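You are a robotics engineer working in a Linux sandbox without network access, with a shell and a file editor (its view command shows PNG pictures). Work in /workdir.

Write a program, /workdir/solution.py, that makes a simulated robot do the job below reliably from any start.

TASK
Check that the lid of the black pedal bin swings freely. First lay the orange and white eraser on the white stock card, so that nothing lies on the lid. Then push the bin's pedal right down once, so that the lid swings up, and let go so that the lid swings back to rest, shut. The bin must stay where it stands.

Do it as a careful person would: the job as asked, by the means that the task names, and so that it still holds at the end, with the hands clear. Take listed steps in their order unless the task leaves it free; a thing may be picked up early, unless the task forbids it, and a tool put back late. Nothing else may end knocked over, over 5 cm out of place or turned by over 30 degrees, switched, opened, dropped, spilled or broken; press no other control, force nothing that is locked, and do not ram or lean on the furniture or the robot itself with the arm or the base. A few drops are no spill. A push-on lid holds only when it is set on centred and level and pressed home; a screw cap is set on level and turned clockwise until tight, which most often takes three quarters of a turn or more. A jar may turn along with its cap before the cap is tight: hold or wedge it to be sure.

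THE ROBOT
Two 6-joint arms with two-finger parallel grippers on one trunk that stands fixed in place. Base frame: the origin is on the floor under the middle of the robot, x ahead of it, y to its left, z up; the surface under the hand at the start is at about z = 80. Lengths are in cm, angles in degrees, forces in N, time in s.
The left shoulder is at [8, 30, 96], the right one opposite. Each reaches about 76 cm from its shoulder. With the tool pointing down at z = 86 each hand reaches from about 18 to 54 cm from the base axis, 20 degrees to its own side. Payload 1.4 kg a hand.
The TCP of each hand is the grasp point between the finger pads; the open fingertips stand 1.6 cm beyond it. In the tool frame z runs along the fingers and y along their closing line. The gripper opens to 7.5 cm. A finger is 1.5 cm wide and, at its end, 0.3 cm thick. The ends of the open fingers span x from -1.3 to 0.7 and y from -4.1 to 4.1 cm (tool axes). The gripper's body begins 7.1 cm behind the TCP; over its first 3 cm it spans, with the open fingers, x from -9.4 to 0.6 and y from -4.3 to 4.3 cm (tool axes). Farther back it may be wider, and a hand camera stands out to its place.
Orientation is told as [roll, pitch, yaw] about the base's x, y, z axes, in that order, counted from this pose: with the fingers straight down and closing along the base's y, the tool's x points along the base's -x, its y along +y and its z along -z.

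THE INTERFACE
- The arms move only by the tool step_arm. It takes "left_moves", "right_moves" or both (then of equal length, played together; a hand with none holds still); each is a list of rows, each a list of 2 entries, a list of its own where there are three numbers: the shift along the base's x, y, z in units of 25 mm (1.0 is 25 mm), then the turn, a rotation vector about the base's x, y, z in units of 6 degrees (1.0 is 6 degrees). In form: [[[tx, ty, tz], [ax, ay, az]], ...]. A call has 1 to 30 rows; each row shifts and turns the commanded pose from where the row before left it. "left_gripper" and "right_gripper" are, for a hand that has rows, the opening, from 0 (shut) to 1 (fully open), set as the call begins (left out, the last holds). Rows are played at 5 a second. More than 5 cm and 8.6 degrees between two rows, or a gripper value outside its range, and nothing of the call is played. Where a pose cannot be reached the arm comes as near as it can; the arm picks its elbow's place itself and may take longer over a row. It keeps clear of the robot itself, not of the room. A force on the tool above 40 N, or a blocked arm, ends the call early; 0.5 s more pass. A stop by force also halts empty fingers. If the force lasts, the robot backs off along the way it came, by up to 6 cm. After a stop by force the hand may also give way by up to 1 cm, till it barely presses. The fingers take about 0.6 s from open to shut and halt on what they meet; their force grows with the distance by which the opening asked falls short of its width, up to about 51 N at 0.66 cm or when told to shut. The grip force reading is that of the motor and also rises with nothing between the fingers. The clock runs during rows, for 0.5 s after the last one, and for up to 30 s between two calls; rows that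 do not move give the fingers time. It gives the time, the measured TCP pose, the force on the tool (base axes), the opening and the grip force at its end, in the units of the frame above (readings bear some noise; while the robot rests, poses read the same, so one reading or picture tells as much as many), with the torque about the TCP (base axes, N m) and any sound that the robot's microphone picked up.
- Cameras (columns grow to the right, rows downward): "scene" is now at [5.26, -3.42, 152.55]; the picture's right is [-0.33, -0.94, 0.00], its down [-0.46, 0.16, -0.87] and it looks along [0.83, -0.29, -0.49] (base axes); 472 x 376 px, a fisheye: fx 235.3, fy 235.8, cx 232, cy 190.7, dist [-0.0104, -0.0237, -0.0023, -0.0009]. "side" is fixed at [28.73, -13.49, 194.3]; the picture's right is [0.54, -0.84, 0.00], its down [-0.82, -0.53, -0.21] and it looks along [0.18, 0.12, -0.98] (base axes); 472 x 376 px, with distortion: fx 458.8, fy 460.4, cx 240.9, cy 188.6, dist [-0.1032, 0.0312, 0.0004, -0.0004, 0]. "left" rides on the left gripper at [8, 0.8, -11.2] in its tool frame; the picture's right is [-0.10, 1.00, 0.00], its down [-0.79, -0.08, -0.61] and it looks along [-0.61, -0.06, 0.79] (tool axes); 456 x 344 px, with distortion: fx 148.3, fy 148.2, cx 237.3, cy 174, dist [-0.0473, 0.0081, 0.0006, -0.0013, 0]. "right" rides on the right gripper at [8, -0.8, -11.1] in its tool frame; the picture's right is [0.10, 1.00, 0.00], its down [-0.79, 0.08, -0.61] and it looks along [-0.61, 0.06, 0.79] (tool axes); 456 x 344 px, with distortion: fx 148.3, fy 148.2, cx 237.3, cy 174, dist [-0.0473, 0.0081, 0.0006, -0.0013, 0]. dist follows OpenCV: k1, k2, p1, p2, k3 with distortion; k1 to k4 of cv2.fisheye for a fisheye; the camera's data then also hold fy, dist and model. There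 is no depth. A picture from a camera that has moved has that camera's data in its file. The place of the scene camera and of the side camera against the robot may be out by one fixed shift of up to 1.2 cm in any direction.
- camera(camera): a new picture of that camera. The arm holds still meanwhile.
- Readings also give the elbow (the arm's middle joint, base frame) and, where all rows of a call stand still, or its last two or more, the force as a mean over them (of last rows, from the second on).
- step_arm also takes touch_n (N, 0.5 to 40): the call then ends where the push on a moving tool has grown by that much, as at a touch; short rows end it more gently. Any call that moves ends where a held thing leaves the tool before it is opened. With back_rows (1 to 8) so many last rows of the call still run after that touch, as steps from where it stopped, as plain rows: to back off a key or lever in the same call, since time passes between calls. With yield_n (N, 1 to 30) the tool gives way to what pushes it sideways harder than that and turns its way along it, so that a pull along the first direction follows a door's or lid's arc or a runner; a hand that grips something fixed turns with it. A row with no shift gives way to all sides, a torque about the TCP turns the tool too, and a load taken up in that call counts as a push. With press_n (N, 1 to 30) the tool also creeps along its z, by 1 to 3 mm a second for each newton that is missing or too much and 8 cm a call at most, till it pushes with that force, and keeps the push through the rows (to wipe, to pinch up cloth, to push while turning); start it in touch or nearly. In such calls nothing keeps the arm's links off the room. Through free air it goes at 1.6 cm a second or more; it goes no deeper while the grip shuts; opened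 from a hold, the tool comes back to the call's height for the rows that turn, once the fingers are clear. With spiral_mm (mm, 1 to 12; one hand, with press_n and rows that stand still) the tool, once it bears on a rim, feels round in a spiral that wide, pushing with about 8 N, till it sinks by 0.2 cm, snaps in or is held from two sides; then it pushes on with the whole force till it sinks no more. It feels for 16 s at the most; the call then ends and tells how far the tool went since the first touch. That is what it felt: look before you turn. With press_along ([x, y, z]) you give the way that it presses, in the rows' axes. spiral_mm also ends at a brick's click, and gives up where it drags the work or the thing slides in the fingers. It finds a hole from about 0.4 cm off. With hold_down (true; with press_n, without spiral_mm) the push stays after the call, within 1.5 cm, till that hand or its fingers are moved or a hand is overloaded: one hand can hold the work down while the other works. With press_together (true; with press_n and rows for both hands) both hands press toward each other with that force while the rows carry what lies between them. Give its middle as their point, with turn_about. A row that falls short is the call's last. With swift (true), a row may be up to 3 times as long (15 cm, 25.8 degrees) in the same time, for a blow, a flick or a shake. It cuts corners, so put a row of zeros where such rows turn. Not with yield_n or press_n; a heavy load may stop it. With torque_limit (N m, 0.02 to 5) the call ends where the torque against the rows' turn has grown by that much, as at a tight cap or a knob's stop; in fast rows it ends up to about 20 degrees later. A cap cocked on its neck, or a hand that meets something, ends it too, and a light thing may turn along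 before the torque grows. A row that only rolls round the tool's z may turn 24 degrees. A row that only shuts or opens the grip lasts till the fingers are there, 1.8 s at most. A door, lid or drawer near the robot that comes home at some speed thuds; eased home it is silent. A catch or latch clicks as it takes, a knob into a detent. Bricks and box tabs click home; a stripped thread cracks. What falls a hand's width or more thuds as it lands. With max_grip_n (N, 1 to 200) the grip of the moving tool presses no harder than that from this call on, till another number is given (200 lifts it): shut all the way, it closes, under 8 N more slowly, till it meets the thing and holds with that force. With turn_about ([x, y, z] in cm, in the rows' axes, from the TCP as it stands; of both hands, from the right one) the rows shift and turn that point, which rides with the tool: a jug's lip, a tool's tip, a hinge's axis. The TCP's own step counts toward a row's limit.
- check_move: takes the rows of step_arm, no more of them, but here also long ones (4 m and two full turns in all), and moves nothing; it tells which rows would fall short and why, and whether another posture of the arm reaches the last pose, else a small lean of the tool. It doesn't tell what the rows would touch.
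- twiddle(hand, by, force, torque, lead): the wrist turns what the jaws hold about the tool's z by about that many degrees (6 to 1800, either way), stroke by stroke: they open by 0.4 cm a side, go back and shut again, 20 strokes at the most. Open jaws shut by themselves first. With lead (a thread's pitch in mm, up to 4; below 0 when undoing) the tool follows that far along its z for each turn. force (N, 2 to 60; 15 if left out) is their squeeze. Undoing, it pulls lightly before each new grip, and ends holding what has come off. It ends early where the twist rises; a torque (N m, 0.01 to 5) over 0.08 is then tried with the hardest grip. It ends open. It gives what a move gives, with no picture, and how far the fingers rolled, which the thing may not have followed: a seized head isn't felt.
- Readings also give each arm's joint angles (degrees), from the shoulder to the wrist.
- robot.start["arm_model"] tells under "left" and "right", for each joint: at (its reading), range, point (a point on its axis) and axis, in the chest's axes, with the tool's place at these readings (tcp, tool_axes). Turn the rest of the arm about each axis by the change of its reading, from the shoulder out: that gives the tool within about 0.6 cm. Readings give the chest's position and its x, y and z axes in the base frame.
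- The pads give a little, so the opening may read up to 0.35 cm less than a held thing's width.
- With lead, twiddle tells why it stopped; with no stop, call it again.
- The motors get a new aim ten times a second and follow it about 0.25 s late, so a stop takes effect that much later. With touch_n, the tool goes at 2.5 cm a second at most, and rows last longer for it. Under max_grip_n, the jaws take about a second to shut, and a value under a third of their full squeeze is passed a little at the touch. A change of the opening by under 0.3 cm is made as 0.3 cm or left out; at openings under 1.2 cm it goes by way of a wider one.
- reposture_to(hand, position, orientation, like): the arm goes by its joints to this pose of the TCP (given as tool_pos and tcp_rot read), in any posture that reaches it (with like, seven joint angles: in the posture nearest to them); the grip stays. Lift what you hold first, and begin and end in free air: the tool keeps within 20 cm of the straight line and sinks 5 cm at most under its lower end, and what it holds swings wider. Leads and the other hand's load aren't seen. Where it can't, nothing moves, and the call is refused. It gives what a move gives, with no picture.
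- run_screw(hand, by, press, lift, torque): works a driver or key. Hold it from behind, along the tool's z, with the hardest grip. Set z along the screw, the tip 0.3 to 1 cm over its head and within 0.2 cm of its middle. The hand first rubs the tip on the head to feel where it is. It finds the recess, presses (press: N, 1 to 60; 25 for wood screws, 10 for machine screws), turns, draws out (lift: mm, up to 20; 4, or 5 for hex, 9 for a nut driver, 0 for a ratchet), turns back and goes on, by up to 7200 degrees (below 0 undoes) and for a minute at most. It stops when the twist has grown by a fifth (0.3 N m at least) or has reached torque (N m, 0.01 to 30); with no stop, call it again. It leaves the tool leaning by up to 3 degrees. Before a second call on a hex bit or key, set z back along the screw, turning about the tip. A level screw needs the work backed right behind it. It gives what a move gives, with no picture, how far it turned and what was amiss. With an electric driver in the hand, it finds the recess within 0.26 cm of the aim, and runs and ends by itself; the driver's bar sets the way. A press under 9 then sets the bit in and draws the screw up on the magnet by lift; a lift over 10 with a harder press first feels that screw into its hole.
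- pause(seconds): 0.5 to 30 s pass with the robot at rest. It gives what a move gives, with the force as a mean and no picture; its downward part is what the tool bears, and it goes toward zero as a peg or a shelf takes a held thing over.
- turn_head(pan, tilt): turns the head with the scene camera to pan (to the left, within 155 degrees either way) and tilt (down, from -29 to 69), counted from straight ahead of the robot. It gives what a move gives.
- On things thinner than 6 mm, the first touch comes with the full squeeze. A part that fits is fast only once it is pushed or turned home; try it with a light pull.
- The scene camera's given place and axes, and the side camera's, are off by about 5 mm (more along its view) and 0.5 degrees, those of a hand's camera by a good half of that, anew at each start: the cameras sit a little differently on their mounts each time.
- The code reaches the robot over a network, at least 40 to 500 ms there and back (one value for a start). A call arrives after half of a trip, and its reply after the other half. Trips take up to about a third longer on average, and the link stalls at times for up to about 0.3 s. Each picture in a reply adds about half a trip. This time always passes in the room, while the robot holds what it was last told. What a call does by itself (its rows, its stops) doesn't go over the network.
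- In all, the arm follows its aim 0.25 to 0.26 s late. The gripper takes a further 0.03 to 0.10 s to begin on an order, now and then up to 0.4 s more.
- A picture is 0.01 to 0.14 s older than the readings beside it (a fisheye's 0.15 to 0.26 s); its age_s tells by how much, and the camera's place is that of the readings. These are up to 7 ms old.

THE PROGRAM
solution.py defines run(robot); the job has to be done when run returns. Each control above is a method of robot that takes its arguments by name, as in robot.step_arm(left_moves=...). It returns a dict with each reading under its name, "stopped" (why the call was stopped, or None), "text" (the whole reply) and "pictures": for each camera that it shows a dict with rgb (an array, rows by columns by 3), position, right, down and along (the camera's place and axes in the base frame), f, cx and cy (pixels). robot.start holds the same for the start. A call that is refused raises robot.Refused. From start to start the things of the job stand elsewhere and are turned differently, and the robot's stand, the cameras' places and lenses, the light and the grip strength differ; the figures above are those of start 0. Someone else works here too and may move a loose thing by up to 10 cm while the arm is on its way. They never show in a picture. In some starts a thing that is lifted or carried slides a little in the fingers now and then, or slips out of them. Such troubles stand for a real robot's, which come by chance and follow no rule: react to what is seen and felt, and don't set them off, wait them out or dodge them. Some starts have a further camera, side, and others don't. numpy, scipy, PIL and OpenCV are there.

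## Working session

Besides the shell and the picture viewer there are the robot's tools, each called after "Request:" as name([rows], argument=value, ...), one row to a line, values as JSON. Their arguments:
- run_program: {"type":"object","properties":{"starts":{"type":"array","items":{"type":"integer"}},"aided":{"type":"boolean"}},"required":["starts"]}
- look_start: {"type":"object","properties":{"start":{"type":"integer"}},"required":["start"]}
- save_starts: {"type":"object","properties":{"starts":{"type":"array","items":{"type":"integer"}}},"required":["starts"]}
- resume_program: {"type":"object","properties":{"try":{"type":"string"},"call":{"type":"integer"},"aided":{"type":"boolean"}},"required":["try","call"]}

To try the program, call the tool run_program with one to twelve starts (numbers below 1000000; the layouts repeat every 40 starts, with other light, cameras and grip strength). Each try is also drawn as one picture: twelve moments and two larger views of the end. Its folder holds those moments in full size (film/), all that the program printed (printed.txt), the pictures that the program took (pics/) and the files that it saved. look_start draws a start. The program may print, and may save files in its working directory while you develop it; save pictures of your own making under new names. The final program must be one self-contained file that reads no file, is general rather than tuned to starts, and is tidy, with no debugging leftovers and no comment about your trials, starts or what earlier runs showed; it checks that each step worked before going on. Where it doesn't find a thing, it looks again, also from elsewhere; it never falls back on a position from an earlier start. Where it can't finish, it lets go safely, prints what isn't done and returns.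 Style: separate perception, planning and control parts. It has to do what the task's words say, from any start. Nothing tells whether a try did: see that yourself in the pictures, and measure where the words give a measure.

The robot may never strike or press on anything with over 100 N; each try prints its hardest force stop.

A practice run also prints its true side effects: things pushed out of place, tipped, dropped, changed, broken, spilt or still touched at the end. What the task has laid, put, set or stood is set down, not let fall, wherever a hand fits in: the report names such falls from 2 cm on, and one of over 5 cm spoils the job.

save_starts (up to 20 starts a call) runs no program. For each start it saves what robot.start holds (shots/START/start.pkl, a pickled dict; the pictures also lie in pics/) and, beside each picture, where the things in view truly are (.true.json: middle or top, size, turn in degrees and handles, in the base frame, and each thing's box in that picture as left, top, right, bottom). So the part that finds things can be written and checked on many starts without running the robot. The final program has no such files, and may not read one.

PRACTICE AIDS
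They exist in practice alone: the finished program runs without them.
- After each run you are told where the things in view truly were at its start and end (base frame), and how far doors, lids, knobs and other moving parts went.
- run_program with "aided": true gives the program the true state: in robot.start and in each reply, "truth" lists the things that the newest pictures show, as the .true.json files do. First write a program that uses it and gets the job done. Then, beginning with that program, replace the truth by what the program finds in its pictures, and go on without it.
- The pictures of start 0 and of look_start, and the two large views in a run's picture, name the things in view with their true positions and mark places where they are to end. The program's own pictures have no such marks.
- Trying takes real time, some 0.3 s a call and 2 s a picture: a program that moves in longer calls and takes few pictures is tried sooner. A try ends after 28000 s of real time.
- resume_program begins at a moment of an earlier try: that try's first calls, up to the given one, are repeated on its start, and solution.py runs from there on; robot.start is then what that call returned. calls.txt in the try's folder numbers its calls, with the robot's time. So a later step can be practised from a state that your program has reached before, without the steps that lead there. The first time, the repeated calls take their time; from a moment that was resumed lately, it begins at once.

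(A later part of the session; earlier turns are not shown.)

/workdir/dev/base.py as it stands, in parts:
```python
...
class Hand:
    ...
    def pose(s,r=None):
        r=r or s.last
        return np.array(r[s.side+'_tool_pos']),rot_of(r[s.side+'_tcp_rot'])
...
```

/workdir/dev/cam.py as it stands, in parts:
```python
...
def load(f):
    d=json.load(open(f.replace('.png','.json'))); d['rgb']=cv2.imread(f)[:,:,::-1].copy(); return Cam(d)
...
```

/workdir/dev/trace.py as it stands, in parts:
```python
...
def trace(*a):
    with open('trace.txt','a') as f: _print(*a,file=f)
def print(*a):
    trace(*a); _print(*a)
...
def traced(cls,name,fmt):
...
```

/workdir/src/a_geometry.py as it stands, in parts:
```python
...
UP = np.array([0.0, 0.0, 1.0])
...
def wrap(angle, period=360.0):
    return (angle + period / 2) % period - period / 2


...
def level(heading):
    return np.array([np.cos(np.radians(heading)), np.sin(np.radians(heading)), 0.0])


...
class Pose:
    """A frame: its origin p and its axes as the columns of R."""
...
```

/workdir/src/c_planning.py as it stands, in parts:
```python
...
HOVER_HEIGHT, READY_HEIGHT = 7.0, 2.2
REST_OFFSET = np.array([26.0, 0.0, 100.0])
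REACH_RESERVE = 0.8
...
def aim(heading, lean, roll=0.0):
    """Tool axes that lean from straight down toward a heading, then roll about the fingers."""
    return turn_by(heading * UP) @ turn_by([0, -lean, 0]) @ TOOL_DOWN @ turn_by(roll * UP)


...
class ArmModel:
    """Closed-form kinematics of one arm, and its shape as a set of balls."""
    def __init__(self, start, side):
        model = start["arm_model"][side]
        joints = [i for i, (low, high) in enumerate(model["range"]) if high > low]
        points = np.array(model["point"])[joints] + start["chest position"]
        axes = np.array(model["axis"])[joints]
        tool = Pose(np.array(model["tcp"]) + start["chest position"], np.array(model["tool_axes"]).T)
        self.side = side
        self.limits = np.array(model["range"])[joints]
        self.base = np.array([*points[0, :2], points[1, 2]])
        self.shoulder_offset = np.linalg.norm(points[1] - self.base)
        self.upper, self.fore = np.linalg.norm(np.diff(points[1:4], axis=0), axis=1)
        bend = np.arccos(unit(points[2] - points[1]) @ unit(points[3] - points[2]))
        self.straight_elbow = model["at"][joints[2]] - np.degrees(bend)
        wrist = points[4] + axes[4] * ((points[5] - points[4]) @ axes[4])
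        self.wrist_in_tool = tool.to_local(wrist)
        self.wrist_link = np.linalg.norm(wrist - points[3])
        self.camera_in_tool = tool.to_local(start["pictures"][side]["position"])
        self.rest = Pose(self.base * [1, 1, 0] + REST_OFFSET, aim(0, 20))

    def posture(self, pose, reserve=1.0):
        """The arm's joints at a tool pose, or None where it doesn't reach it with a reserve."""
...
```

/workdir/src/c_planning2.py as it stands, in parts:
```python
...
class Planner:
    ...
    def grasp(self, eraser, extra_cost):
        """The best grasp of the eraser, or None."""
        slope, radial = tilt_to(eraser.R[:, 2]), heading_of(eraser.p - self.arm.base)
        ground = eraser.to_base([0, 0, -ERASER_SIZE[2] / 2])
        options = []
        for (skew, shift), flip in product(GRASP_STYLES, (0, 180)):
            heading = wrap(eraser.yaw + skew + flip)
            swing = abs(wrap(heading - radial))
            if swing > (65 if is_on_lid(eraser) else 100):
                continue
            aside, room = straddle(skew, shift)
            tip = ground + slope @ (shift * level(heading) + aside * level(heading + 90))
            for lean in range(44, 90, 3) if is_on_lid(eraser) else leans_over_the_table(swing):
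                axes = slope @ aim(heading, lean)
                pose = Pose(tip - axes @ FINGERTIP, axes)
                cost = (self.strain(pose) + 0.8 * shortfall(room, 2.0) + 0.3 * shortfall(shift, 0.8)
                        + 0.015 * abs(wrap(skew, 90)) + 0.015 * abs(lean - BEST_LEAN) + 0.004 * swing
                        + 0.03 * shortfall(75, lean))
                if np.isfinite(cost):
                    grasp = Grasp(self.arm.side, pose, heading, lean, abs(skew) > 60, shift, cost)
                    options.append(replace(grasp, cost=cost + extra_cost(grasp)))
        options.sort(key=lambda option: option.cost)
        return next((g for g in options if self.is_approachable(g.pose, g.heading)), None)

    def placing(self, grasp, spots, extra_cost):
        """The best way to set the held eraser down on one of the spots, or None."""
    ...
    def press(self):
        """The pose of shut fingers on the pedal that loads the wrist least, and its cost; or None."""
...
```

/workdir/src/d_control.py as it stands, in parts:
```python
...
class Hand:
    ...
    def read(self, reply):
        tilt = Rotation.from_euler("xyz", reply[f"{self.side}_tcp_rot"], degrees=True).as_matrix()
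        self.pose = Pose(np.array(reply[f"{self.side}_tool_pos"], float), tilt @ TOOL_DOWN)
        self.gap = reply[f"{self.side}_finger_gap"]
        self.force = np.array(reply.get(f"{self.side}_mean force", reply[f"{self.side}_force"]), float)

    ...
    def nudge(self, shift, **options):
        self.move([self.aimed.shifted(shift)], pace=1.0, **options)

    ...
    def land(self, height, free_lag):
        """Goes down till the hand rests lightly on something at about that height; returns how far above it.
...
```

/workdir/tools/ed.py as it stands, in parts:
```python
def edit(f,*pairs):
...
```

```bash
cd /workdir; cat src/d_control.py src/e_job.py; cat dev/trace.py tools/build.sh tools/env.py tools/replay.py
```

```text
# ======================================================================================
# Control
# ======================================================================================

SHIFT_UNIT, TURN_UNIT, MAX_ROWS = 2.5, 6.0, 30
STILL = [[0.0, 0.0, 0.0], [0.0, 0.0, 0.0]]
FIRM_GRIP, LOOSE_GRIP = 25, 5
MAX_PRESS = 30.0


class Hand:
    """Moves one hand. Keeps the pose that it was last aimed at, which the soft joints trail."""

    def __init__(self, robot, side):
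        self.robot, self.side = robot, side
        self.arm = ArmModel(robot.start, side)
        self.read(robot.start)
        self.aimed = self.pose

    def read(self, reply):
        tilt = Rotation.from_euler("xyz", reply[f"{self.side}_tcp_rot"], degrees=True).as_matrix()
        self.pose = Pose(np.array(reply[f"{self.side}_tool_pos"], float), tilt @ TOOL_DOWN)
        self.gap = reply[f"{self.side}_finger_gap"]
        self.force = np.array(reply.get(f"{self.side}_mean force", reply[f"{self.side}_force"]), float)

    def play(self, rows, opening=None, **options):
        if opening is not None:
            options[f"{self.side}_gripper"] = opening
        for first in range(0, len(rows), MAX_ROWS):
            reply = self.robot.step_arm(**{f"{self.side}_moves": rows[first:first + MAX_ROWS]}, **options)
            self.read(reply)
            if reply["stopped"] or "out of reach" in reply["text"]:
                self.aimed = self.pose
                raise Setback(f"the {self.side} arm stopped: {reply['stopped'] or 'out of reach'}")

    def move(self, poses, pace=3.0, rest=1, **options):
        """Aims at the poses in turn, at the pace in cm a row, and rests so many rows at each."""
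        rows = []
        for pose in poses:
            shift, turn = pose.p - self.aimed.p, turn_between(self.aimed.R, pose.R)
            count = int(max(np.linalg.norm(shift), np.linalg.norm(turn) / 2.2) / pace) + 1
            rows += [[(shift / count / SHIFT_UNIT).tolist(), (turn / count / TURN_UNIT).tolist()]] * count
            rows += [STILL] * rest
            self.aimed = pose
        self.play(rows, **options)

    def nudge(self, shift, **options):
        self.move([self.aimed.shifted(shift)], pace=1.0, **options)

    def corrected(self, goal):
        """The aim that takes the hand from where it is to the goal, trailing as it does now."""
        return Pose(self.aimed.p + goal.p - self.pose.p, goal.R @ self.pose.R.T @ self.aimed.R)

    def steer(self, goal, tolerance=0.25):
        """Brings the hand itself, not only its aim, to the goal."""
        for _ in range(3):
            if np.linalg.norm(goal.p - self.pose.p) < tolerance:
                break
            self.move([self.corrected(goal)], pace=1.0)

    @property
    def lag(self):
        """How far the hand is above its aim."""
        return self.pose.p[2] - self.aimed.p[2]

    def land(self, height, free_lag):
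        """Goes down till the hand rests lightly on something at about that height; returns how far above it.

        A touch shows as more lag than the hand had in free air. Higher up, it must be a firm one.
        """
        while self.pose.p[2] > height - 2.5:
            pressed = self.lag - free_lag
            if pressed > (0.8 if self.pose.p[2] < height + 0.5 else 1.7):
                self.nudge((pressed - 0.5) * UP)
                break
            self.nudge(-0.4 * UP)
        return self.pose.p[2] - height

    def press(self, travel, step=0.5):
        """Pushes a sprung thing down from the touch on until it has gone that far and goes no farther."""
        heights = [self.pose.p[2]]
        while self.force[2] < MAX_PRESS and self.lag < 8.0:
            self.nudge(-step * UP, rest=2)
            heights.append(self.pose.p[2])
            gone = heights[0] - heights[-1]
            if gone > travel + 1.5 or (gone > travel - 0.6 and heights[-3] - heights[-1] < 0.2):
                break
        return heights[0] - heights[-1]

    def grip(self, opening, force=FIRM_GRIP):
        self.play([STILL] * 7, opening, max_grip_n=force)

    def balls(self):
        posture = self.arm.posture(self.pose, reserve=-5.0)
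        body = self.arm.balls(posture, self.gap) if posture else self.arm.gripper_balls(self.pose, self.gap)
        return joined([body, self.arm.finger_balls(self.pose, self.gap)])


# ======================================================================================
# The job
# ======================================================================================

ERASER_ROUNDS = 12
PEDAL_ROUNDS = 3
RELAY_COST = 0.5
LID_UP, LID_SHUT = 40, 15


class Job:
    def __init__(self, robot):
        self.hands = {side: Hand(robot, side) for side in ("left", "right")}
        self.eyes = Eyes(robot, self.hands)
        self.table_front = min(hand.pose.p[0] for hand in self.hands.values())
        self.scene = None
        self.held = None
        self.laid = None
        self.missed = []
        self.lid_as_seen = {}

    def planner(self, side, bin_=None, gap=FULL_GAP):
        other = self.hands["left" if side == "right" else "right"]
        return Planner(self.hands[side].arm, bin_ or self.scene.bin, other.balls(), gap)

    def travel(self, hand, goal, bin_=None, opening=None, pace=3.0):
        gap = hand.gap if opening is None else opening * FULL_GAP
        table_front = self.table_front if self.held else -np.inf
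        route = goal and self.planner(hand.side, bin_, gap).route(hand.pose, goal, table_front)
        if not route:
            raise Setback(f"the {hand.side} arm finds no clear way")
        hand.move(route, pace, opening=opening)

    def rise(self, hand, bin_=None):
        """Takes the hand up from a surface, at first in the plane of its fingers."""
        planner, heading = self.planner(hand.side, bin_), heading_of(np.cross(hand.pose.R[:, 1], UP))
        poses = [planner.above(hand.pose, heading, height) for height in (READY_HEIGHT, HOVER_HEIGHT)]
        hand.move([pose for pose in poses if pose] or [hand.pose.shifted(4 * (UP - level(heading)))], pace=1.5)

    def withdraw(self):
        """Takes the empty hands back, clear of the things and out of the head's view of them."""
        for hand in self.hands.values():
            if np.linalg.norm(hand.pose.p - hand.arm.rest.p) < 3 or (self.held and self.held.side == hand.side):
                continue
            if self.scene:
                self.travel(hand, hand.arm.rest)
            else:
                hand.move([hand.pose.shifted(6 * UP), hand.arm.rest])

    # ---- Laying the eraser on the card

    def lay_eraser(self):
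        """Moves the eraser till it is seen on the card. For a far card, one arm leaves it for the other."""
        for _ in range(ERASER_ROUNDS):
            try:
                self.withdraw()
                if self.held is None:
                    self.scene = self.eyes.survey(self.laid)
                    if not is_on_lid(self.scene.eraser) and margin_on_card(self.scene.eraser, self.scene.card) > -0.2:
                        return
                    self.pick_up(self.choose_grasp())
                self.set_down()
            except Setback as setback:
                print(f"Trying again: {setback}.")
                if self.held and not self.still_holds():
                    self.held = None
        raise Setback("the eraser isn't seen on the card")

    def still_holds(self):
        return self.hands[self.held.side].gap > ERASER_SIZE[2] - 0.4

    def check_hold(self):
        if not self.still_holds():
            raise Setback("the eraser slipped out of the fingers")

    def scene_for(self, side):
        """The scene as that arm reckons places, as far as its camera has shown that yet."""
        if is_on_lid(self.scene.eraser) and side in self.lid_as_seen:
            return self.scene.with_bin(self.lid_as_seen[side])
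        return self.scene

    def choose_grasp(self):
        def like_missed(grasp):
            return sum(0.4 for miss in self.missed
                       if miss.side == grasp.side and np.linalg.norm(miss.pose.p - grasp.pose.p) < 4
                       and abs(wrap(miss.heading - grasp.heading)) < 20)

        options = []
        for side in self.hands:
            scene = self.scene_for(side)
            grasp = self.planner(side, scene.bin).grasp(scene.eraser, like_missed)
            if grasp:
                placing = self.placing_on_card(grasp)
                relay_cost = 1.0 + RELAY_COST if is_on_lid(scene.eraser) else 10.0
                options.append((grasp.cost + (0.4 * placing.cost if placing else relay_cost), grasp))
        if not options:
            self.lid_as_seen.clear()
            raise Setback("no arm reaches the eraser")
        return min(options, key=lambda option: option[0])[1]

    def pick_up(self, grasp):
        hand, scene = self.hands[grasp.side], self.scene_for(grasp.side)
        self.missed.append(grasp)
        try:
            for height, spread in ((HOVER_HEIGHT, 4.0), (READY_HEIGHT, 1.0)):
                for _ in range(3):
                    goal = self.planner(hand.side, scene.bin).above(grasp.pose, grasp.heading, height)
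                    self.travel(hand, goal, scene.bin, opening=1.0)
                    scene = self.eyes.look_at_eraser(hand, scene, spread)
                    planned, grasp = grasp, self.regrasp(hand, scene)
                    if (np.linalg.norm(turn_between(planned.pose.R, grasp.pose.R)) < 15
                            and np.linalg.norm(planned.pose.p - grasp.pose.p) < 1.0 + spread):
                        break
                else:
                    raise Setback("the looks at the eraser don't agree")
            self.close_on(hand, grasp, scene.bin)
        finally:
            if np.linalg.norm(hand.pose.p - scene.eraser.p) < HOVER_HEIGHT - 1:
                self.rise(hand, scene.bin)
        self.check_hold()
        self.missed.pop()
        self.laid = scene.eraser.carried(upright(grasp.pose.p, grasp.heading), upright(grasp.pose.p, 0))

    def regrasp(self, hand, scene):
        """The grasp for the eraser as the hand's camera has just shown it, with little turning of the hand."""
        if is_on_lid(scene.eraser):
            self.lid_as_seen[hand.side] = scene.bin
        grasp = self.planner(hand.side, scene.bin).grasp(
            scene.eraser, lambda other: 0.025 * np.linalg.norm(turn_between(other.pose.R, hand.pose.R)))
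        if grasp is None:
            raise Setback(f"the {hand.side} arm doesn't reach the eraser")
        return grasp

    def close_on(self, hand, grasp, bin_):
        hand.steer(self.planner(hand.side, bin_).above(grasp.pose, grasp.heading, READY_HEIGHT))
        hand.move([hand.corrected(grasp.pose.shifted(1.1 * UP))], pace=0.7)
        if hand.land(grasp.pose.p[2], hand.lag) > (0.9 if is_on_lid(self.scene.eraser) else 1.5):
            raise Setback("the fingers didn't get down beside the eraser")
        hand.grip(0.0)
        gap = hand.gap
        if np.abs(gap + 0.1 - ERASER_SIZE).min() > 0.5:
            hand.grip(1.0)
            raise Setback(f"the fingers shut to {gap:.1f} cm, which isn't the eraser")
        self.held = replace(grasp, endwise=gap > ERASER_SIZE[:2].mean())

    def placing_on_card(self, grasp, like=None):
        def cost(placing, eraser):
            margin = margin_on_card(eraser, self.scene.card)
            change = abs(wrap(placing.heading - like.heading)) + abs(placing.lean - like.lean) if like else 0
            off_middle = np.linalg.norm((eraser.p - self.scene.card.p)[:2])
            return 0.8 * shortfall(margin, 1.6) + 0.2 * off_middle + 0.01 * change if margin > 0.3 else np.inf

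        spots = self.scene.card.to_base([[along, 0, 0] for along in (-2.2, 0, 2.2)])
        return self.planner(grasp.side).placing(grasp, spots, cost)

    def placing_for_relay(self):
        """On a bare part of the table, on the card's side of the bin, where both arms reach."""
        bin_y, card = self.scene.bin.p[1], self.scene.card
        spots = grid(self.table_front + np.array([3, 8]), bin_y + np.sign(card.p[1] - bin_y) * np.array([17, 21, 25]),
                     [TABLE_Z])

        def cost(_, eraser):
            return 2 * self.eyes.clutter_at(eraser.p) + 0.15 * shortfall(np.linalg.norm(eraser.p - self.scene.bin.p), 25)

        placing = self.planner(self.held.side).placing(self.held, spots, cost)
        if placing is None:
            raise Setback("there is no place for the eraser")
        return placing

    def set_down(self):
        hand, placing = self.hands[self.held.side], self.placing_on_card(self.held)
        for _ in range(3):
            if placing is None:
                break
            self.carry(hand, placing, HOVER_HEIGHT)
            card, self.scene = self.scene.card, self.eyes.look_at_card(hand, self.scene)
            placing = self.placing_on_card(self.held, like=placing)
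            if np.linalg.norm(self.scene.card.p - card.p) < 2.5:
                break
        self.release_on(hand, placing or self.placing_for_relay())

    def carry(self, hand, placing, height):
        self.travel(hand, self.planner(hand.side).above(placing.poses[0], placing.heading, height), pace=2.5)
        self.check_hold()

    def release_on(self, hand, placing):
        """Lowers the eraser in a loose grip, in which it can turn till it lies flat, and lets go of it."""
        if hand.pose.p[2] > placing.poses[0].p[2] + HOVER_HEIGHT + 3:
            self.carry(hand, placing, HOVER_HEIGHT)
        self.carry(hand, placing, READY_HEIGHT + 1)
        try:
            hand.grip(0.0, LOOSE_GRIP)
            hand.move([hand.corrected(placing.poses[0].shifted(1.6 * UP))], pace=0.7)
            free_lag = hand.lag
            hand.move([hand.corrected(pose.shifted(0.8 * UP)) for pose in placing.poses], pace=0.5, rest=0)
            hand.land(placing.poses[-1].p[2], free_lag)
            hand.grip(min(1.0, (hand.gap + 3.0) / FULL_GAP))
            self.held, self.laid = None, upright(hand.pose.p, self.laid.yaw + placing.heading)
        finally:
            self.rise(hand)

    # ---- Working the pedal

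    def work_pedal(self):
        """Pushes the pedal right down and lets go. It starts afresh only as long as the pedal hasn't moved."""
        for _ in range(PEDAL_ROUNDS):
            try:
                hand, way_back = self.reach_pedal()
            except Setback as setback:
                print(f"Trying again: {setback}.")
                self.withdraw()
                self.scene = self.eyes.survey(self.laid)
                continue
            try:
                travel = hand.press(PEDAL_TRAVEL)
                angle = self.eyes.lid_angle()
            finally:
                hand.move(way_back[:1], pace=0.25)
                hand.move(way_back[1:])
                self.withdraw()
            if angle > LID_UP and travel > PEDAL_TRAVEL - 0.6:
                return
            if angle > LID_SHUT or travel > 1.0:
                raise Setback(f"the pedal went down {travel:.1f} cm and the lid rose {angle} degrees")
        raise Setback("the pedal didn't move")

    def reach_pedal(self):
        """Sets shut fingertips on the pedal; returns the hand and the poses that it came by."""
        options = [(*press, side) for side in self.hands if (press := self.planner(side).press())]
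        if not options:
            raise Setback("no arm reaches the pedal")
        _, pose, side = min(options, key=lambda option: option[0])
        hand, bin_, back = self.hands[side], self.scene.bin, -pose.R[:, 2]
        self.travel(hand, pose.shifted(HOVER_HEIGHT * back - 2 * level(bin_.yaw + 180)), opening=0.0)
        way_back = [hand.aimed]
        try:
            for offset, spread in ((3.5 * back, 4.0), (READY_HEIGHT * UP, 1.5)):
                seen = self.eyes.look_at_pedal(hand, bin_, spread)
                if seen is None:
                    raise Setback("the hand's camera doesn't make out the pedal")
                axes, bin_ = seen.R @ bin_.R.T @ pose.R, seen
                pose = Pose(pedal_spot(bin_) - axes @ SHUT_TIP, axes)
                hand.steer(pose.shifted(offset))
            way_back.insert(0, hand.aimed)
            hand.move([hand.corrected(pose.shifted(1.0 * UP))], pace=0.7)
            if abs(hand.land(pose.p[2], hand.lag)) > 1.5:
                raise Setback("the fingers didn't meet the pedal")
        except Setback:
            hand.move(way_back)
            raise
        return hand, way_back

    # ---- The end

    def check_end(self):
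        if self.eyes.lid_angle() > LID_SHUT:
            raise Setback("the lid didn't swing shut")
        self.lay_eraser()

    def let_go(self):
        """Sets down what is held and takes the hands clear, as far as that can be done."""
        try:
            if self.held:
                self.release_on(self.hands[self.held.side], self.placing_for_relay())
            self.withdraw()
        except Setback as setback:
            print(f"The hands aren't clear: {setback}.")


def run(robot):
    job = Job(robot)
    steps = [("lay the eraser on the card", job.lay_eraser),
             ("push the pedal right down and let go", job.work_pedal),
             ("see the lid shut and the eraser in place", job.check_end)]
    for number, (_, step) in enumerate(steps):
        try:
            step()
        except (Setback, robot.Refused) as trouble:
            job.let_go()
            print(f"Not done: {'; '.join(name for name, _ in steps[number:])} ({trouble}).")
            return
    print("Done: the eraser lies on the card, and the lid swung up and fell shut again.")


# ---- development only
import pickle, time as _time
LOG=[]; STATE={}
_print=print
def trace(*a):
    with open('trace.txt','a') as f: _print(*a,file=f)
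def print(*a):
    trace(*a); _print(*a)
def T(n):
    return STATE.get(n)
def flat(x):
    if isinstance(x,Pose): return ('P',x.p,x.R)
    if isinstance(x,Scene): return ('S',flat(x.bin),flat(x.card),flat(x.eraser))
    if isinstance(x,list): return [flat(y) for y in x]
    return x
class Spy:
    def __init__(s,robot):
        s.r=robot; s.start=robot.start; s.Refused=robot.Refused; s.note(robot.start)
    def note(s,r):
        for t in r.get('truth') or []: STATE[t['name']]=t
        if 'time' in r: STATE['time']=r['time']
        return r
    def step_arm(s,**k):
        r=s.note(s.r.step_arm(**k)); STATE['calls']=STATE.get('calls',0)+1
        if r['stopped'] or r.get('heard') or 'out of reach' in r['text']: trace('   !!',r['time'],r['stopped'],r.get('heard'),[l for l in r['text'].split('\n') if 'reach' in l])
        return r
    def turn_head(s,**k): return s.note(s.r.turn_head(**k))
    def pause(s,**k): return s.note(s.r.pause(**k))
    def camera(s,**k):
        r=s.note(s.r.camera(**k)); H=STATE['hands']
        LOG.append(dict(args=flat(STATE.get('args')),tag=STATE.get('tag'),cam=k['camera'],pic=r['pictures'][k['camera']],truth={n:t for n,t in STATE.items() if isinstance(t,dict) and 'centre' in t},seen=[t['name'] for t in r.get('truth') or []],
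            hands={n:(h.pose.p,h.pose.R,h.gap,h.balls()) for n,h in H.items()}))
        return r
def er():
    t=T('eraser'); return f"E{t['centre']} y{t['yaw']} t{t['tilt']}" if t else ''
def traced(cls,name,fmt):
    f=getattr(cls,name)
    def g(s,*a,**k):
        STATE['tag']=name if cls.__name__.endswith('Eyes') else STATE.get('tag')
        if cls.__name__=='Eyes': STATE['args']=[x for x in a if not isinstance(x,Hand)]
        r=f(s,*a,**k); m=fmt(s,r,*a)
        if m is not None: trace(f"{STATE.get('time',0):6.1f} {name}",m)
        return r
    setattr(cls,name,g)
def gs(g): return f"{g.side} c{g.cost:.1f} h{g.heading:.0f} l{g.lean} s{g.shift} {'L' if g.endwise else 'W'} {g.pose.p.round(1)}"
def ps(p): return f"{p.p.round(1)} y{p.yaw:.0f}"
def hs(h): return f"{h.pose.p} lag{(h.pose.p-h.aimed.p).round(1)} F{h.force.round()} gap {h.gap}"
traced(Job,'choose_grasp',lambda s,r:gs(r)+f" skew {wrap(r.heading-s.scene.eraser.yaw,180):.0f}")
traced(Job,'close_on',lambda s,r,h,g,b:gs(g))
traced(Job,'release_on',lambda s,r,h,p:f"h{p.heading:.0f} l{p.lean} c{p.cost:.1f} {p.poses[-1].p.round(1)} "+er())
traced(Job,'rise',lambda s,r,h,*a:f"gap {h.gap} "+er())
traced(Hand,'land',lambda s,r,h,fl:f"{r:.2f} free {fl:.1f} "+hs(s)+' '+er())
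traced(Hand,'grip',lambda s,r,*a:f"{a} gap {s.gap} "+er())
traced(Hand,'press',lambda s,r,*a:f"{r:.2f} "+hs(s)+f" pedal {(T('pedal') or {}).get('now')}")
traced(Eyes,'survey',lambda s,r,*a:f"bin {ps(r.bin)} card {ps(r.card)} er {ps(r.eraser)} "+er())
traced(Eyes,'look_at_eraser',lambda s,r,*a:f"bin turn {turn_between(turn_by(180*UP),r.bin.R).round(1)} er {ps(r.eraser)} "+er())
traced(Eyes,'look_at_card',lambda s,r,*a:f"card {ps(r.card)} "+er())
traced(Eyes,'look_at_pedal',lambda s,r,*a:r and f"{pedal_spot(r).round(1)} turn {turn_between(turn_by(180*UP),r.R).round(1)}")
traced(Eyes,'lid_angle',lambda s,r,*a:r)
_init=Job.__init__
def _i(s,robot):
    _init(s,robot); STATE['hands']=s.hands
Job.__init__=_i
_run=run
def run(robot):
    try: _run(Spy(robot))
    finally:
        pickle.dump(LOG,open('log.pkl','wb')); trace('time',STATE.get('time'),'calls',STATE.get('calls'))
#!/bin/bash
# build.sh true|dev|final
cd /workdir
case $1 in
 true) cat src/a_geometry.py dev/true_eyes.py src/c_planning.py src/c_planning2.py src/d_control.py src/e_job.py dev/trace.py;;
 dev) cat src/a_geometry.py src/b_*.py src/c_planning.py src/c_planning2.py src/d_control.py src/e_job.py dev/trace.py;;
 final) cat src/a_geometry.py src/b_*.py src/c_planning.py src/c_planning2.py src/d_control.py src/e_job.py;;
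esac > solution.py
python3 -c "import runpy; runpy.run_path('solution.py')"
import os; os.environ['OMP_NUM_THREADS']=os.environ['OPENBLAS_NUM_THREADS']='1'
import sys,pickle,glob,time,json; sys.path[:0]=['dev','tools']
for f in ['src/a_geometry.py']+sorted(glob.glob('src/b_*.py'))+['src/c_planning.py','src/c_planning2.py']: exec(compile(open(f).read(),f,'exec'))
np.set_printoptions(precision=2,suppress=True,linewidth=170)
def logs(pat,cam=None,tag=None):
    for f in sorted(glob.glob(f'runs/{pat}/log.pkl')):
        for i,l in enumerate(pickle.load(open(f,'rb'))):
            if 'hands' in l and (cam is None or l['cam'] in cam) and (tag is None or l['tag'] in tag): l['id']=f.split('/')[1]+f':{i}'; yield l
def unflat(x):
    if isinstance(x,list): return [unflat(y) for y in x]
    if isinstance(x,tuple): return Pose(*x[1:]) if x[0]=='P' else Scene(*map(unflat,x[1:]))
    return x
def view_of(l):
    B=[h[3] for h in l['hands'].values()]
    for p,R,gap,_ in l['hands'].values(): B.append(ArmModel.finger_balls(Pose(p,R),gap))
    return View(l['pic'],(np.vstack([b[0] for b in B]),np.concatenate([b[1] for b in B])))
def true_scene(t):
    b=t['pedal bin']['centre']; B=upright([b[0],b[1],80],t['pedal bin']['yaw']-90); e=t['eraser']; c=t['stock card']; p=np.array(e['centre'])
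    return Scene(B,upright(c['centre'],c['yaw']),eraser_on_lid(B,p,e['yaw']+180) if p[2]>100 else eraser_on_table(p,e['yaw']+180))
def draw(l,v,items,sc=2,box=None,g=0.6,text=''):
    rgb=l['pic']['rgb']; x0,y0,x1,y1=box or (0,0,rgb.shape[1],rgb.shape[0])
    pad=cv2.copyMakeBorder((rgb*(0.6+0.4*v.open[...,None])).astype(np.uint8),200,200,200,200,0)
    im=cv2.resize((255*(pad[y0+200:y1+200,x0+200:x1+200,::-1]/255.)**g).astype(np.uint8),None,fx=sc,fy=sc,interpolation=cv2.INTER_CUBIC)
    for solids,pose,col in items:
        if pose is None: continue
        for u in (Outline.of(solids,pose,v).in_picture(v,pose)[0]-[x0,y0]+0.5)*sc-0.5:
            if np.abs(u).max()<4000: cv2.circle(im,tuple(int(round(a*8)) for a in u),8,col,-1,cv2.LINE_AA,3)
    cv2.putText(im,text or l['id'],(3,12),0,0.45,(0,255,255),1)
    return im
def sheet(ims,nc,out='view/g.png'):
    H=max(i.shape[0] for i in ims);W=max(i.shape[1] for i in ims)
    ims=[cv2.copyMakeBorder(i,0,H-i.shape[0],0,W-i.shape[1],0) for i in ims]
    while len(ims)%nc: ims.append(ims[0]*0)
    cv2.imwrite(out,np.vstack([np.hstack(ims[i:i+nc]) for i in range(0,len(ims),nc)]))
exec(open('tools/env.py').read())
R,G,Bl,Y=(0,0,255),(0,255,0),(255,128,0),(0,255,255)
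def replay(l):
    v=view_of(l); a=unflat(l['args']); tag=l['tag']; it=[]; txt=''
    if tag=='look_at_eraser' and l['cam']!='scene':
        S,sp=a
        if is_on_lid(S.eraser):
            B=refine_bin(v,S.bin,S.eraser.p,sp); it=[(BIN,B,R)]
            if B:
                S2=S.with_bin(B); pu,ar=sleeve_showing(v,S2.eraser,B,4); it.append((ERASER,S2.eraser,G)); txt=f's{support(v,BIN,B):.2f} pur{pu:.2f} area{ar:.0f} d{(S2.eraser.p-S.eraser.p).round(1)}'
        else:
            E=find_eraser(v,S.bin,Eyes.HAND_SLACK,S.eraser); it=[(ERASER,E,G)]; txt=E and f's{support(v,ERASER,E):.2f} {E.p.round(1)}'
    elif tag=='look_at_card':
        S=a[0]; C=find_card(v,S.bin,S.card.p,13,Eyes.HAND_SLACK if l['cam']!='scene' else Eyes.HEAD_SLACK); it=[(CARD,C,R)]; txt=C and f's{support(v,CARD,C):.2f} {C.p.round(1)}'
    elif tag=='look_at_pedal':
        B=refine_bin(v,a[0],pedal_spot(a[0]),a[1]); it=[(BIN,B,R)]; txt=B and f's{support(v,BIN,B):.2f} {pedal_spot(B).round(1)}'
    elif tag=='survey':
        B=find_bin(v)
        if B:
            v=v.raised(80-B.p[2]); B=B.shifted((80-B.p[2])*UP); E=find_eraser(v,B,Eyes.HEAD_SLACK,a[0] if a else None); C=find_card(v,B,np.array([51,0,80.]),48,Eyes.HEAD_SLACK)
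            it=[(CARD,C,R),(ERASER,E,G)]; txt=E and f's{support(v,ERASER,E,B):.2f}'
    return v,it,l['id']+' '+str(txt)
if __name__=='__main__':
    ims=[]
    for spec in sys.argv[1:]:
        run,*idx=spec.split(':'); L=list(logs(run))
        if not idx: print(run,' '.join(f"{i}{l['cam'][0]}.{l['tag'].split('_')[-1][:4]}" for i,l in enumerate(L))); continue
        for i in idx:
            l=L[int(i)]; v,it,txt=replay(l); print(txt)
            ims.append(draw(l,v,it,1.3,(0,0,456,250),text=txt) if l['cam']!='scene' else draw(l,v,it,2.6,(110,125,338,250),text=txt))
    if ims: sheet(ims,3)
```

```bash
cd /workdir; for r in 009_start4 009_start1; do sed 's/  */ /g' runs/$r/trace.txt | cut -c1-175; echo; done; cat tools/ed.py
```

```text
 8.0 survey bin [ 54.3 -11. 80. ] y180 card [56.4 18.1 80. ] y-8 er [ 54. -12.9 119.4] y104 E[54.7, -12.1, 119.4] y-77.0 t4
 8.0 choose_grasp left c2.4 h-40 l83 s-1.1 W [ 52.5 -10.6 119.6] skew 36
 14.2 look_at_eraser bin turn [ 0.2 -0.9 1. ] er [ 55. -12.8 121.6] y106 E[54.7, -12.1, 119.4] y-77.0 t4
 20.2 rise gap 7.5 E[54.7, -12.1, 119.4] y-77.0 t4
Trying again: the eraser isn't where it was.
 24.4 survey bin [ 54.2 -11. 80. ] y180 card [56.4 18. 80. ] y-8 er [ 54. -12.9 119.4] y104 E[54.7, -12.1, 119.4] y-77.0 t4
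 24.4 choose_grasp right c1.7 h14 l62 s1.0 L [ 53.8 -13. 120. ] skew -90
 30.1 look_at_eraser bin turn [ 0.2 3.1 -0.1] er [ 55.8 -11.7 118.6] y103 E[54.7, -12.1, 119.4] y-77.0 t4
 32.9 look_at_eraser bin turn [ 0.5 3.4 -0.1] er [ 55.6 -12.2 119.2] y102 E[54.7, -12.1, 119.4] y-77.0 t4
 46.3 land -0.28 free -0.6 [ 55.29 -12.43 119.37] lag[ 0.1 0. -0.1] F[-4. -1. -4.] gap 7.5 E[54.7, -12.1, 119.4] y-77.0 t4
 49.1 grip (0.0,) gap 6.29 E[54.5, -12.1, 119.4] y-77.0 t4
 49.1 close_on right c1.9 h22 l68 s1.0 L [ 55.3 -12.4 119.6]
 52.0 rise gap 6.29 E[48.5, -14.6, 125.8] y-77.0 t4
 64.3 grip (0.0, 5) gap 6.32 E[42.3, 14.5, 85.5] y-47.0 t24
 74.0 land 0.26 free 0.7 [43.24 14.6 81.78] lag[0.2 0.5 1.3] F[-1. -0. 2.] gap 6.29 E[42.7, 14.5, 81.4] y-46.0 t23
 76.4 grip (1.0,) gap 7.5 E[42.5, 14.2, 80.6] y-49.0 t0
 79.0 rise gap 7.5 E[42.5, 14.2, 80.6] y-49.0 t0
 79.0 release_on h50 l42 c1.2 [42.9 14.3 81.5] E[42.5, 14.2, 80.6] y-49.0 t0
 84.2 survey bin [ 54.3 -11. 80. ] y-180 card [56.5 18.1 80. ] y-8 er [41.5 13.5 80.6] y135 E[42.5, 14.2, 80.6] y-49.0 t0
 84.2 choose_grasp left c0.1 h-45 l36 s0.8 W [41.7 13.3 81.6] skew 0
 88.8 look_at_eraser bin turn [-0. 0. 0.] er [43.4 13.2 80.7] y129 E[42.5, 14.2, 80.6] y-49.0 t0
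 90.8 look_at_eraser bin turn [-0. 0. 0.] er [43. 13.4 80.8] y129 E[42.5, 14.2, 80.6] y-49.0 t0
 105.4 land 0.67 free 0.5 [43.63 13.09 82.47] lag[ 0.2 -0.1 1.1] F[-5. 1. 8.] gap 7.47 E[42.5, 14.2, 80.6] y-49.0 t0
 110.2 grip (0.0,) gap 2.11 E[43.2, 14.8, 80.6] y-51.0 t0
 110.2 close_on left c0.1 h-51 l36 s0.8 W [43.2 13.2 81.8]
 112.8 rise gap 2.11 E[42.8, 14.9, 86.7] y-50.0 t1
 115.4 look_at_card card [54.2 19.4 80.6] y171 E[56.0, 18.0, 84.4] y-12.0 t51
 117.6 look_at_card card [58. 18.8 80.9] y171 E[53.6, 19.4, 83.7] y-11.0 t50
 119.7 look_at_card card [58. 18.8 80.7] y171 E[57.4, 18.8, 85.0] y-11.0 t51
 124.0 grip (0.0, 5) gap 2.14 E[57.4, 18.9, 82.4] y-11.0 t36
 !! 125.4 stopped in row 3 (left hand): the held thing left the tool; the commanded pose is now the measured one None []
 127.8 rise gap 0.0 E[57.3, 18.8, 80.7] y-14.0 t0
Trying again: the left arm stopped: stopped in row 3 (left hand): the held thing left the tool; the commanded pose is now the measured one.
 130.8 survey bin [ 54.3 -11. 80. ] y180 card [56.5 18. 80. ] y-8 er [56.2 18.3 80.6] y179 E[57.3, 18.8, 80.7] y-14.0 t0
 136.7 look_at_pedal [ 40.4 -11.5 86.1] turn [-1.4 -1.8 -3.1]
 !! 138.8 None None ['left hand out of reach, approached as far as the arm can: row 3 (row 3: the arm would meet the other arm; short by 0.8 cm and 1.0 degrees)']
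Trying again: the left arm stopped: out of reach.
 144.3 survey bin [ 54.3 -11. 80. ] y180 card [56.5 18. 80. ] y-8 er [56.2 18.2 80.6] y179 E[57.3, 18.8, 80.7] y-14.0 t0
 150.3 look_at_pedal [ 40.4 -11.6 85.7] turn [-2.1 -2.7 -2.6]
 155.3 look_at_pedal [ 40.6 -11.2 85.6] turn [-1.8 -3.1 -2.5]
 167.2 land 0.06 free -0.5 [ 39.96 -11.16 87.11] lag[-0. 0.1 0.1] F[ 1. -3. 5.] gap 0.0 E[57.3, 18.8, 80.7] y-14.0 t0
 !! 187.0 None click []
 189.9 press 2.90 [ 39.87 -11.28 84.21] lag[-0.1 0. 5.2] F[-6. 2. 17.] gap 0.0 pedal 6.5
 189.9 lid_angle 66
 !! 200.7 None thud []
 206.6 lid_angle 0
 206.6 survey bin [ 54.3 -11. 80. ] y180 card [56.5 18. 80. ] y-8 er [56.2 18.2 80.6] y179 E[57.3, 18.8, 80.7] y-14.0 t0
Done: the eraser lies on the card, and the lid swung up and fell shut again.
time 206.6 calls 94

 7.2 survey bin [ 55.8 -10.2 80. ] y-180 card [37.1 18.2 80. ] y40 er [ 56.1 -12.5 119.4] y-107 E[55.2, -12.3, 119.4] y71.0 t4
 7.2 choose_grasp right c1.0 h64 l77 s0.8 W [ 55.9 -13.1 119.6] skew -9
 13.1 look_at_eraser bin turn [-2.8 4.8 -1.5] er [ 56.3 -10.3 117.6] y-109 E[55.2, -12.3, 119.4] y71.0 t4
 15.3 look_at_eraser bin turn [-2.8 5.1 -1.4] er [ 56.3 -11.6 118.1] y-108 E[55.2, -12.3, 119.4] y71.0 t4
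 23.7 land 0.27 free -0.4 [ 55.96 -12.32 118.56] lag[-0.1 0.1 0.2] F[-8. 0. -5.] gap 7.51 E[55.2, -12.3, 119.4] y71.0 t4
 28.6 grip (0.0,) gap 2.15 E[54.7, -12.1, 119.5] y65.0 t4
 28.6 close_on right c1.1 h63 l80 s0.8 W [ 56.1 -12.3 118.3]
 31.2 rise gap 2.15 E[48.4, -14.1, 125.9] y65.0 t4
 37.3 look_at_card card [37.9 17.1 79.1] y37 E[31.6, 11.3, 91.1] y59.0 t32
 41.7 grip (0.0, 5) gap 2.17 E[37.4, 18.2, 86.2] y58.0 t32
 49.7 land 1.52 free 0.2 [38.58 18.14 82.16] lag[0.6 0.8 0.7] F[-3. -4. 1.] gap 2.17 E[37.8, 18.8, 82.0] y58.0 t28
 52.1 grip (0.6893333333333334,) gap 5.16 E[37.7, 18.5, 80.7] y58.0 t0
 54.8 rise gap 5.16 E[37.7, 18.5, 80.7] y58.0 t0
 54.8 release_on h56 l42 c1.4 [37.9 17.1 80.6] E[37.7, 18.5, 80.7] y58.0 t0
 59.0 survey bin [ 55.8 -10.2 80. ] y180 card [37.1 18.2 80. ] y40 er [37.9 18.3 80.6] y-122 E[37.7, 18.5, 80.7] y58.0 t0
 64.6 look_at_pedal [ 39.9 -10.8 85.6] turn [-1.4 1.2 -1.8]
 66.6 look_at_pedal [ 40. -10.5 85.6] turn [-1.3 1. -1.9]
 76.8 land -0.63 free 0.2 [ 39.81 -10.87 86.51] lag[ 0.1 -0.2 0.7] F[ 0. -2. 2.] gap 0.0 E[37.7, 18.5, 80.7] y58.0 t0
 !! 93.9 None click []
 96.4 press 2.96 [ 39.71 -11.02 83.55] lag[-0. -0.3 5.7] F[-5. 1. 17.] gap 0.0 pedal 6.5
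 96.4 lid_angle 66
 !! 107.3 None thud []
 112.7 lid_angle 0
 112.7 survey bin [ 55.8 -10.2 80. ] y180 card [37.1 18.2 80. ] y40 er [37.9 18.3 80.6] y-123 E[37.7, 18.5, 80.7] y58.0 t0
Done: the eraser lies on the card, and the lid swung up and fell shut again.
time 112.7 calls 56

def edit(f,*pairs):
    s=open(f).read()
    for a,b in zip(pairs[::2],pairs[1::2]):
        if isinstance(a,tuple):
            i=s.index(a[0]); j=s.index(a[1],i) if a[1] else len(s); s=s[:i]+b+s[j:]
        else:
            assert a in s,(f,a); s=s.replace(a,b)
    open(f,'w').write(s)
```

```bash
cd /workdir; python3 - <<'E'
exec(open('tools/ed.py').read())
edit('src/c_planning.py',
"REST_OFFSET = np.array([26.0, 0.0, 100.0])","REST_REACH, REST_TURN, REST_Z = 27.0, 18.0, 100.0",
"        self.rest = Pose(self.base * [1, 1, 0] + REST_OFFSET, aim(0, 20))",
"        outward = np.sign(self.base[1]) * REST_TURN\n        self.rest = Pose(self.base * [1, 1, 0] + REST_REACH * level(outward) + REST_Z * UP, aim(outward, 20))")
edit('src/c_planning2.py',
"+ 0.015 * abs(wrap(skew, 90)) +","+ (0.06 if abs(skew) > 60 else 0.015) * abs(wrap(skew, 90))\n                        +")
edit('src/d_control.py',
("    def land(","    def press("),'''    def land(self, height, free_lag, firmly=False):
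        """Goes down till the hand rests lightly on something at about that height; returns how far above it.

        A touch shows as more lag than the hand had in free air. Higher up, it must be a firm one.
        """
        while self.pose.p[2] > height - 2.5:
            pressed = self.lag - free_lag
            if pressed > (1.7 if firmly or self.pose.p[2] > height + 0.5 else 0.8):
                self.nudge((pressed - 0.5) * UP)
                break
            self.nudge(-0.4 * UP)
        return self.pose.p[2] - height

''')
edit('src/e_job.py',"hand.land(placing.poses[-1].p[2], free_lag)","hand.land(placing.poses[-1].p[2], free_lag, firmly=True)")
edit('dev/trace.py',"traced(Hand,'land',lambda s,r,h,fl:","traced(Hand,'land',lambda s,r,h,fl,**k:")
E
tools/build.sh dev; python3 - <<'E'
exec(open('/workdir/tools/env.py').read())
st=pickle.load(open('/workdir/shots/0/start.pkl','rb'))
for s in ('left','right'):
    a=ArmModel(st,s); print(a.base,a.rest.p,a.posture(a.rest).angles)
E
```

```text
[ 6.   29.99 96.  ] [ 31.68  38.33 100.  ] [ 18.01  -9.2  108.35  60.85  90.     0.01]
[  6.   -30.01  96.  ] [ 31.68 -38.35 100.  ] [-17.99  -9.2  108.36  60.84  90.     0.01]
```

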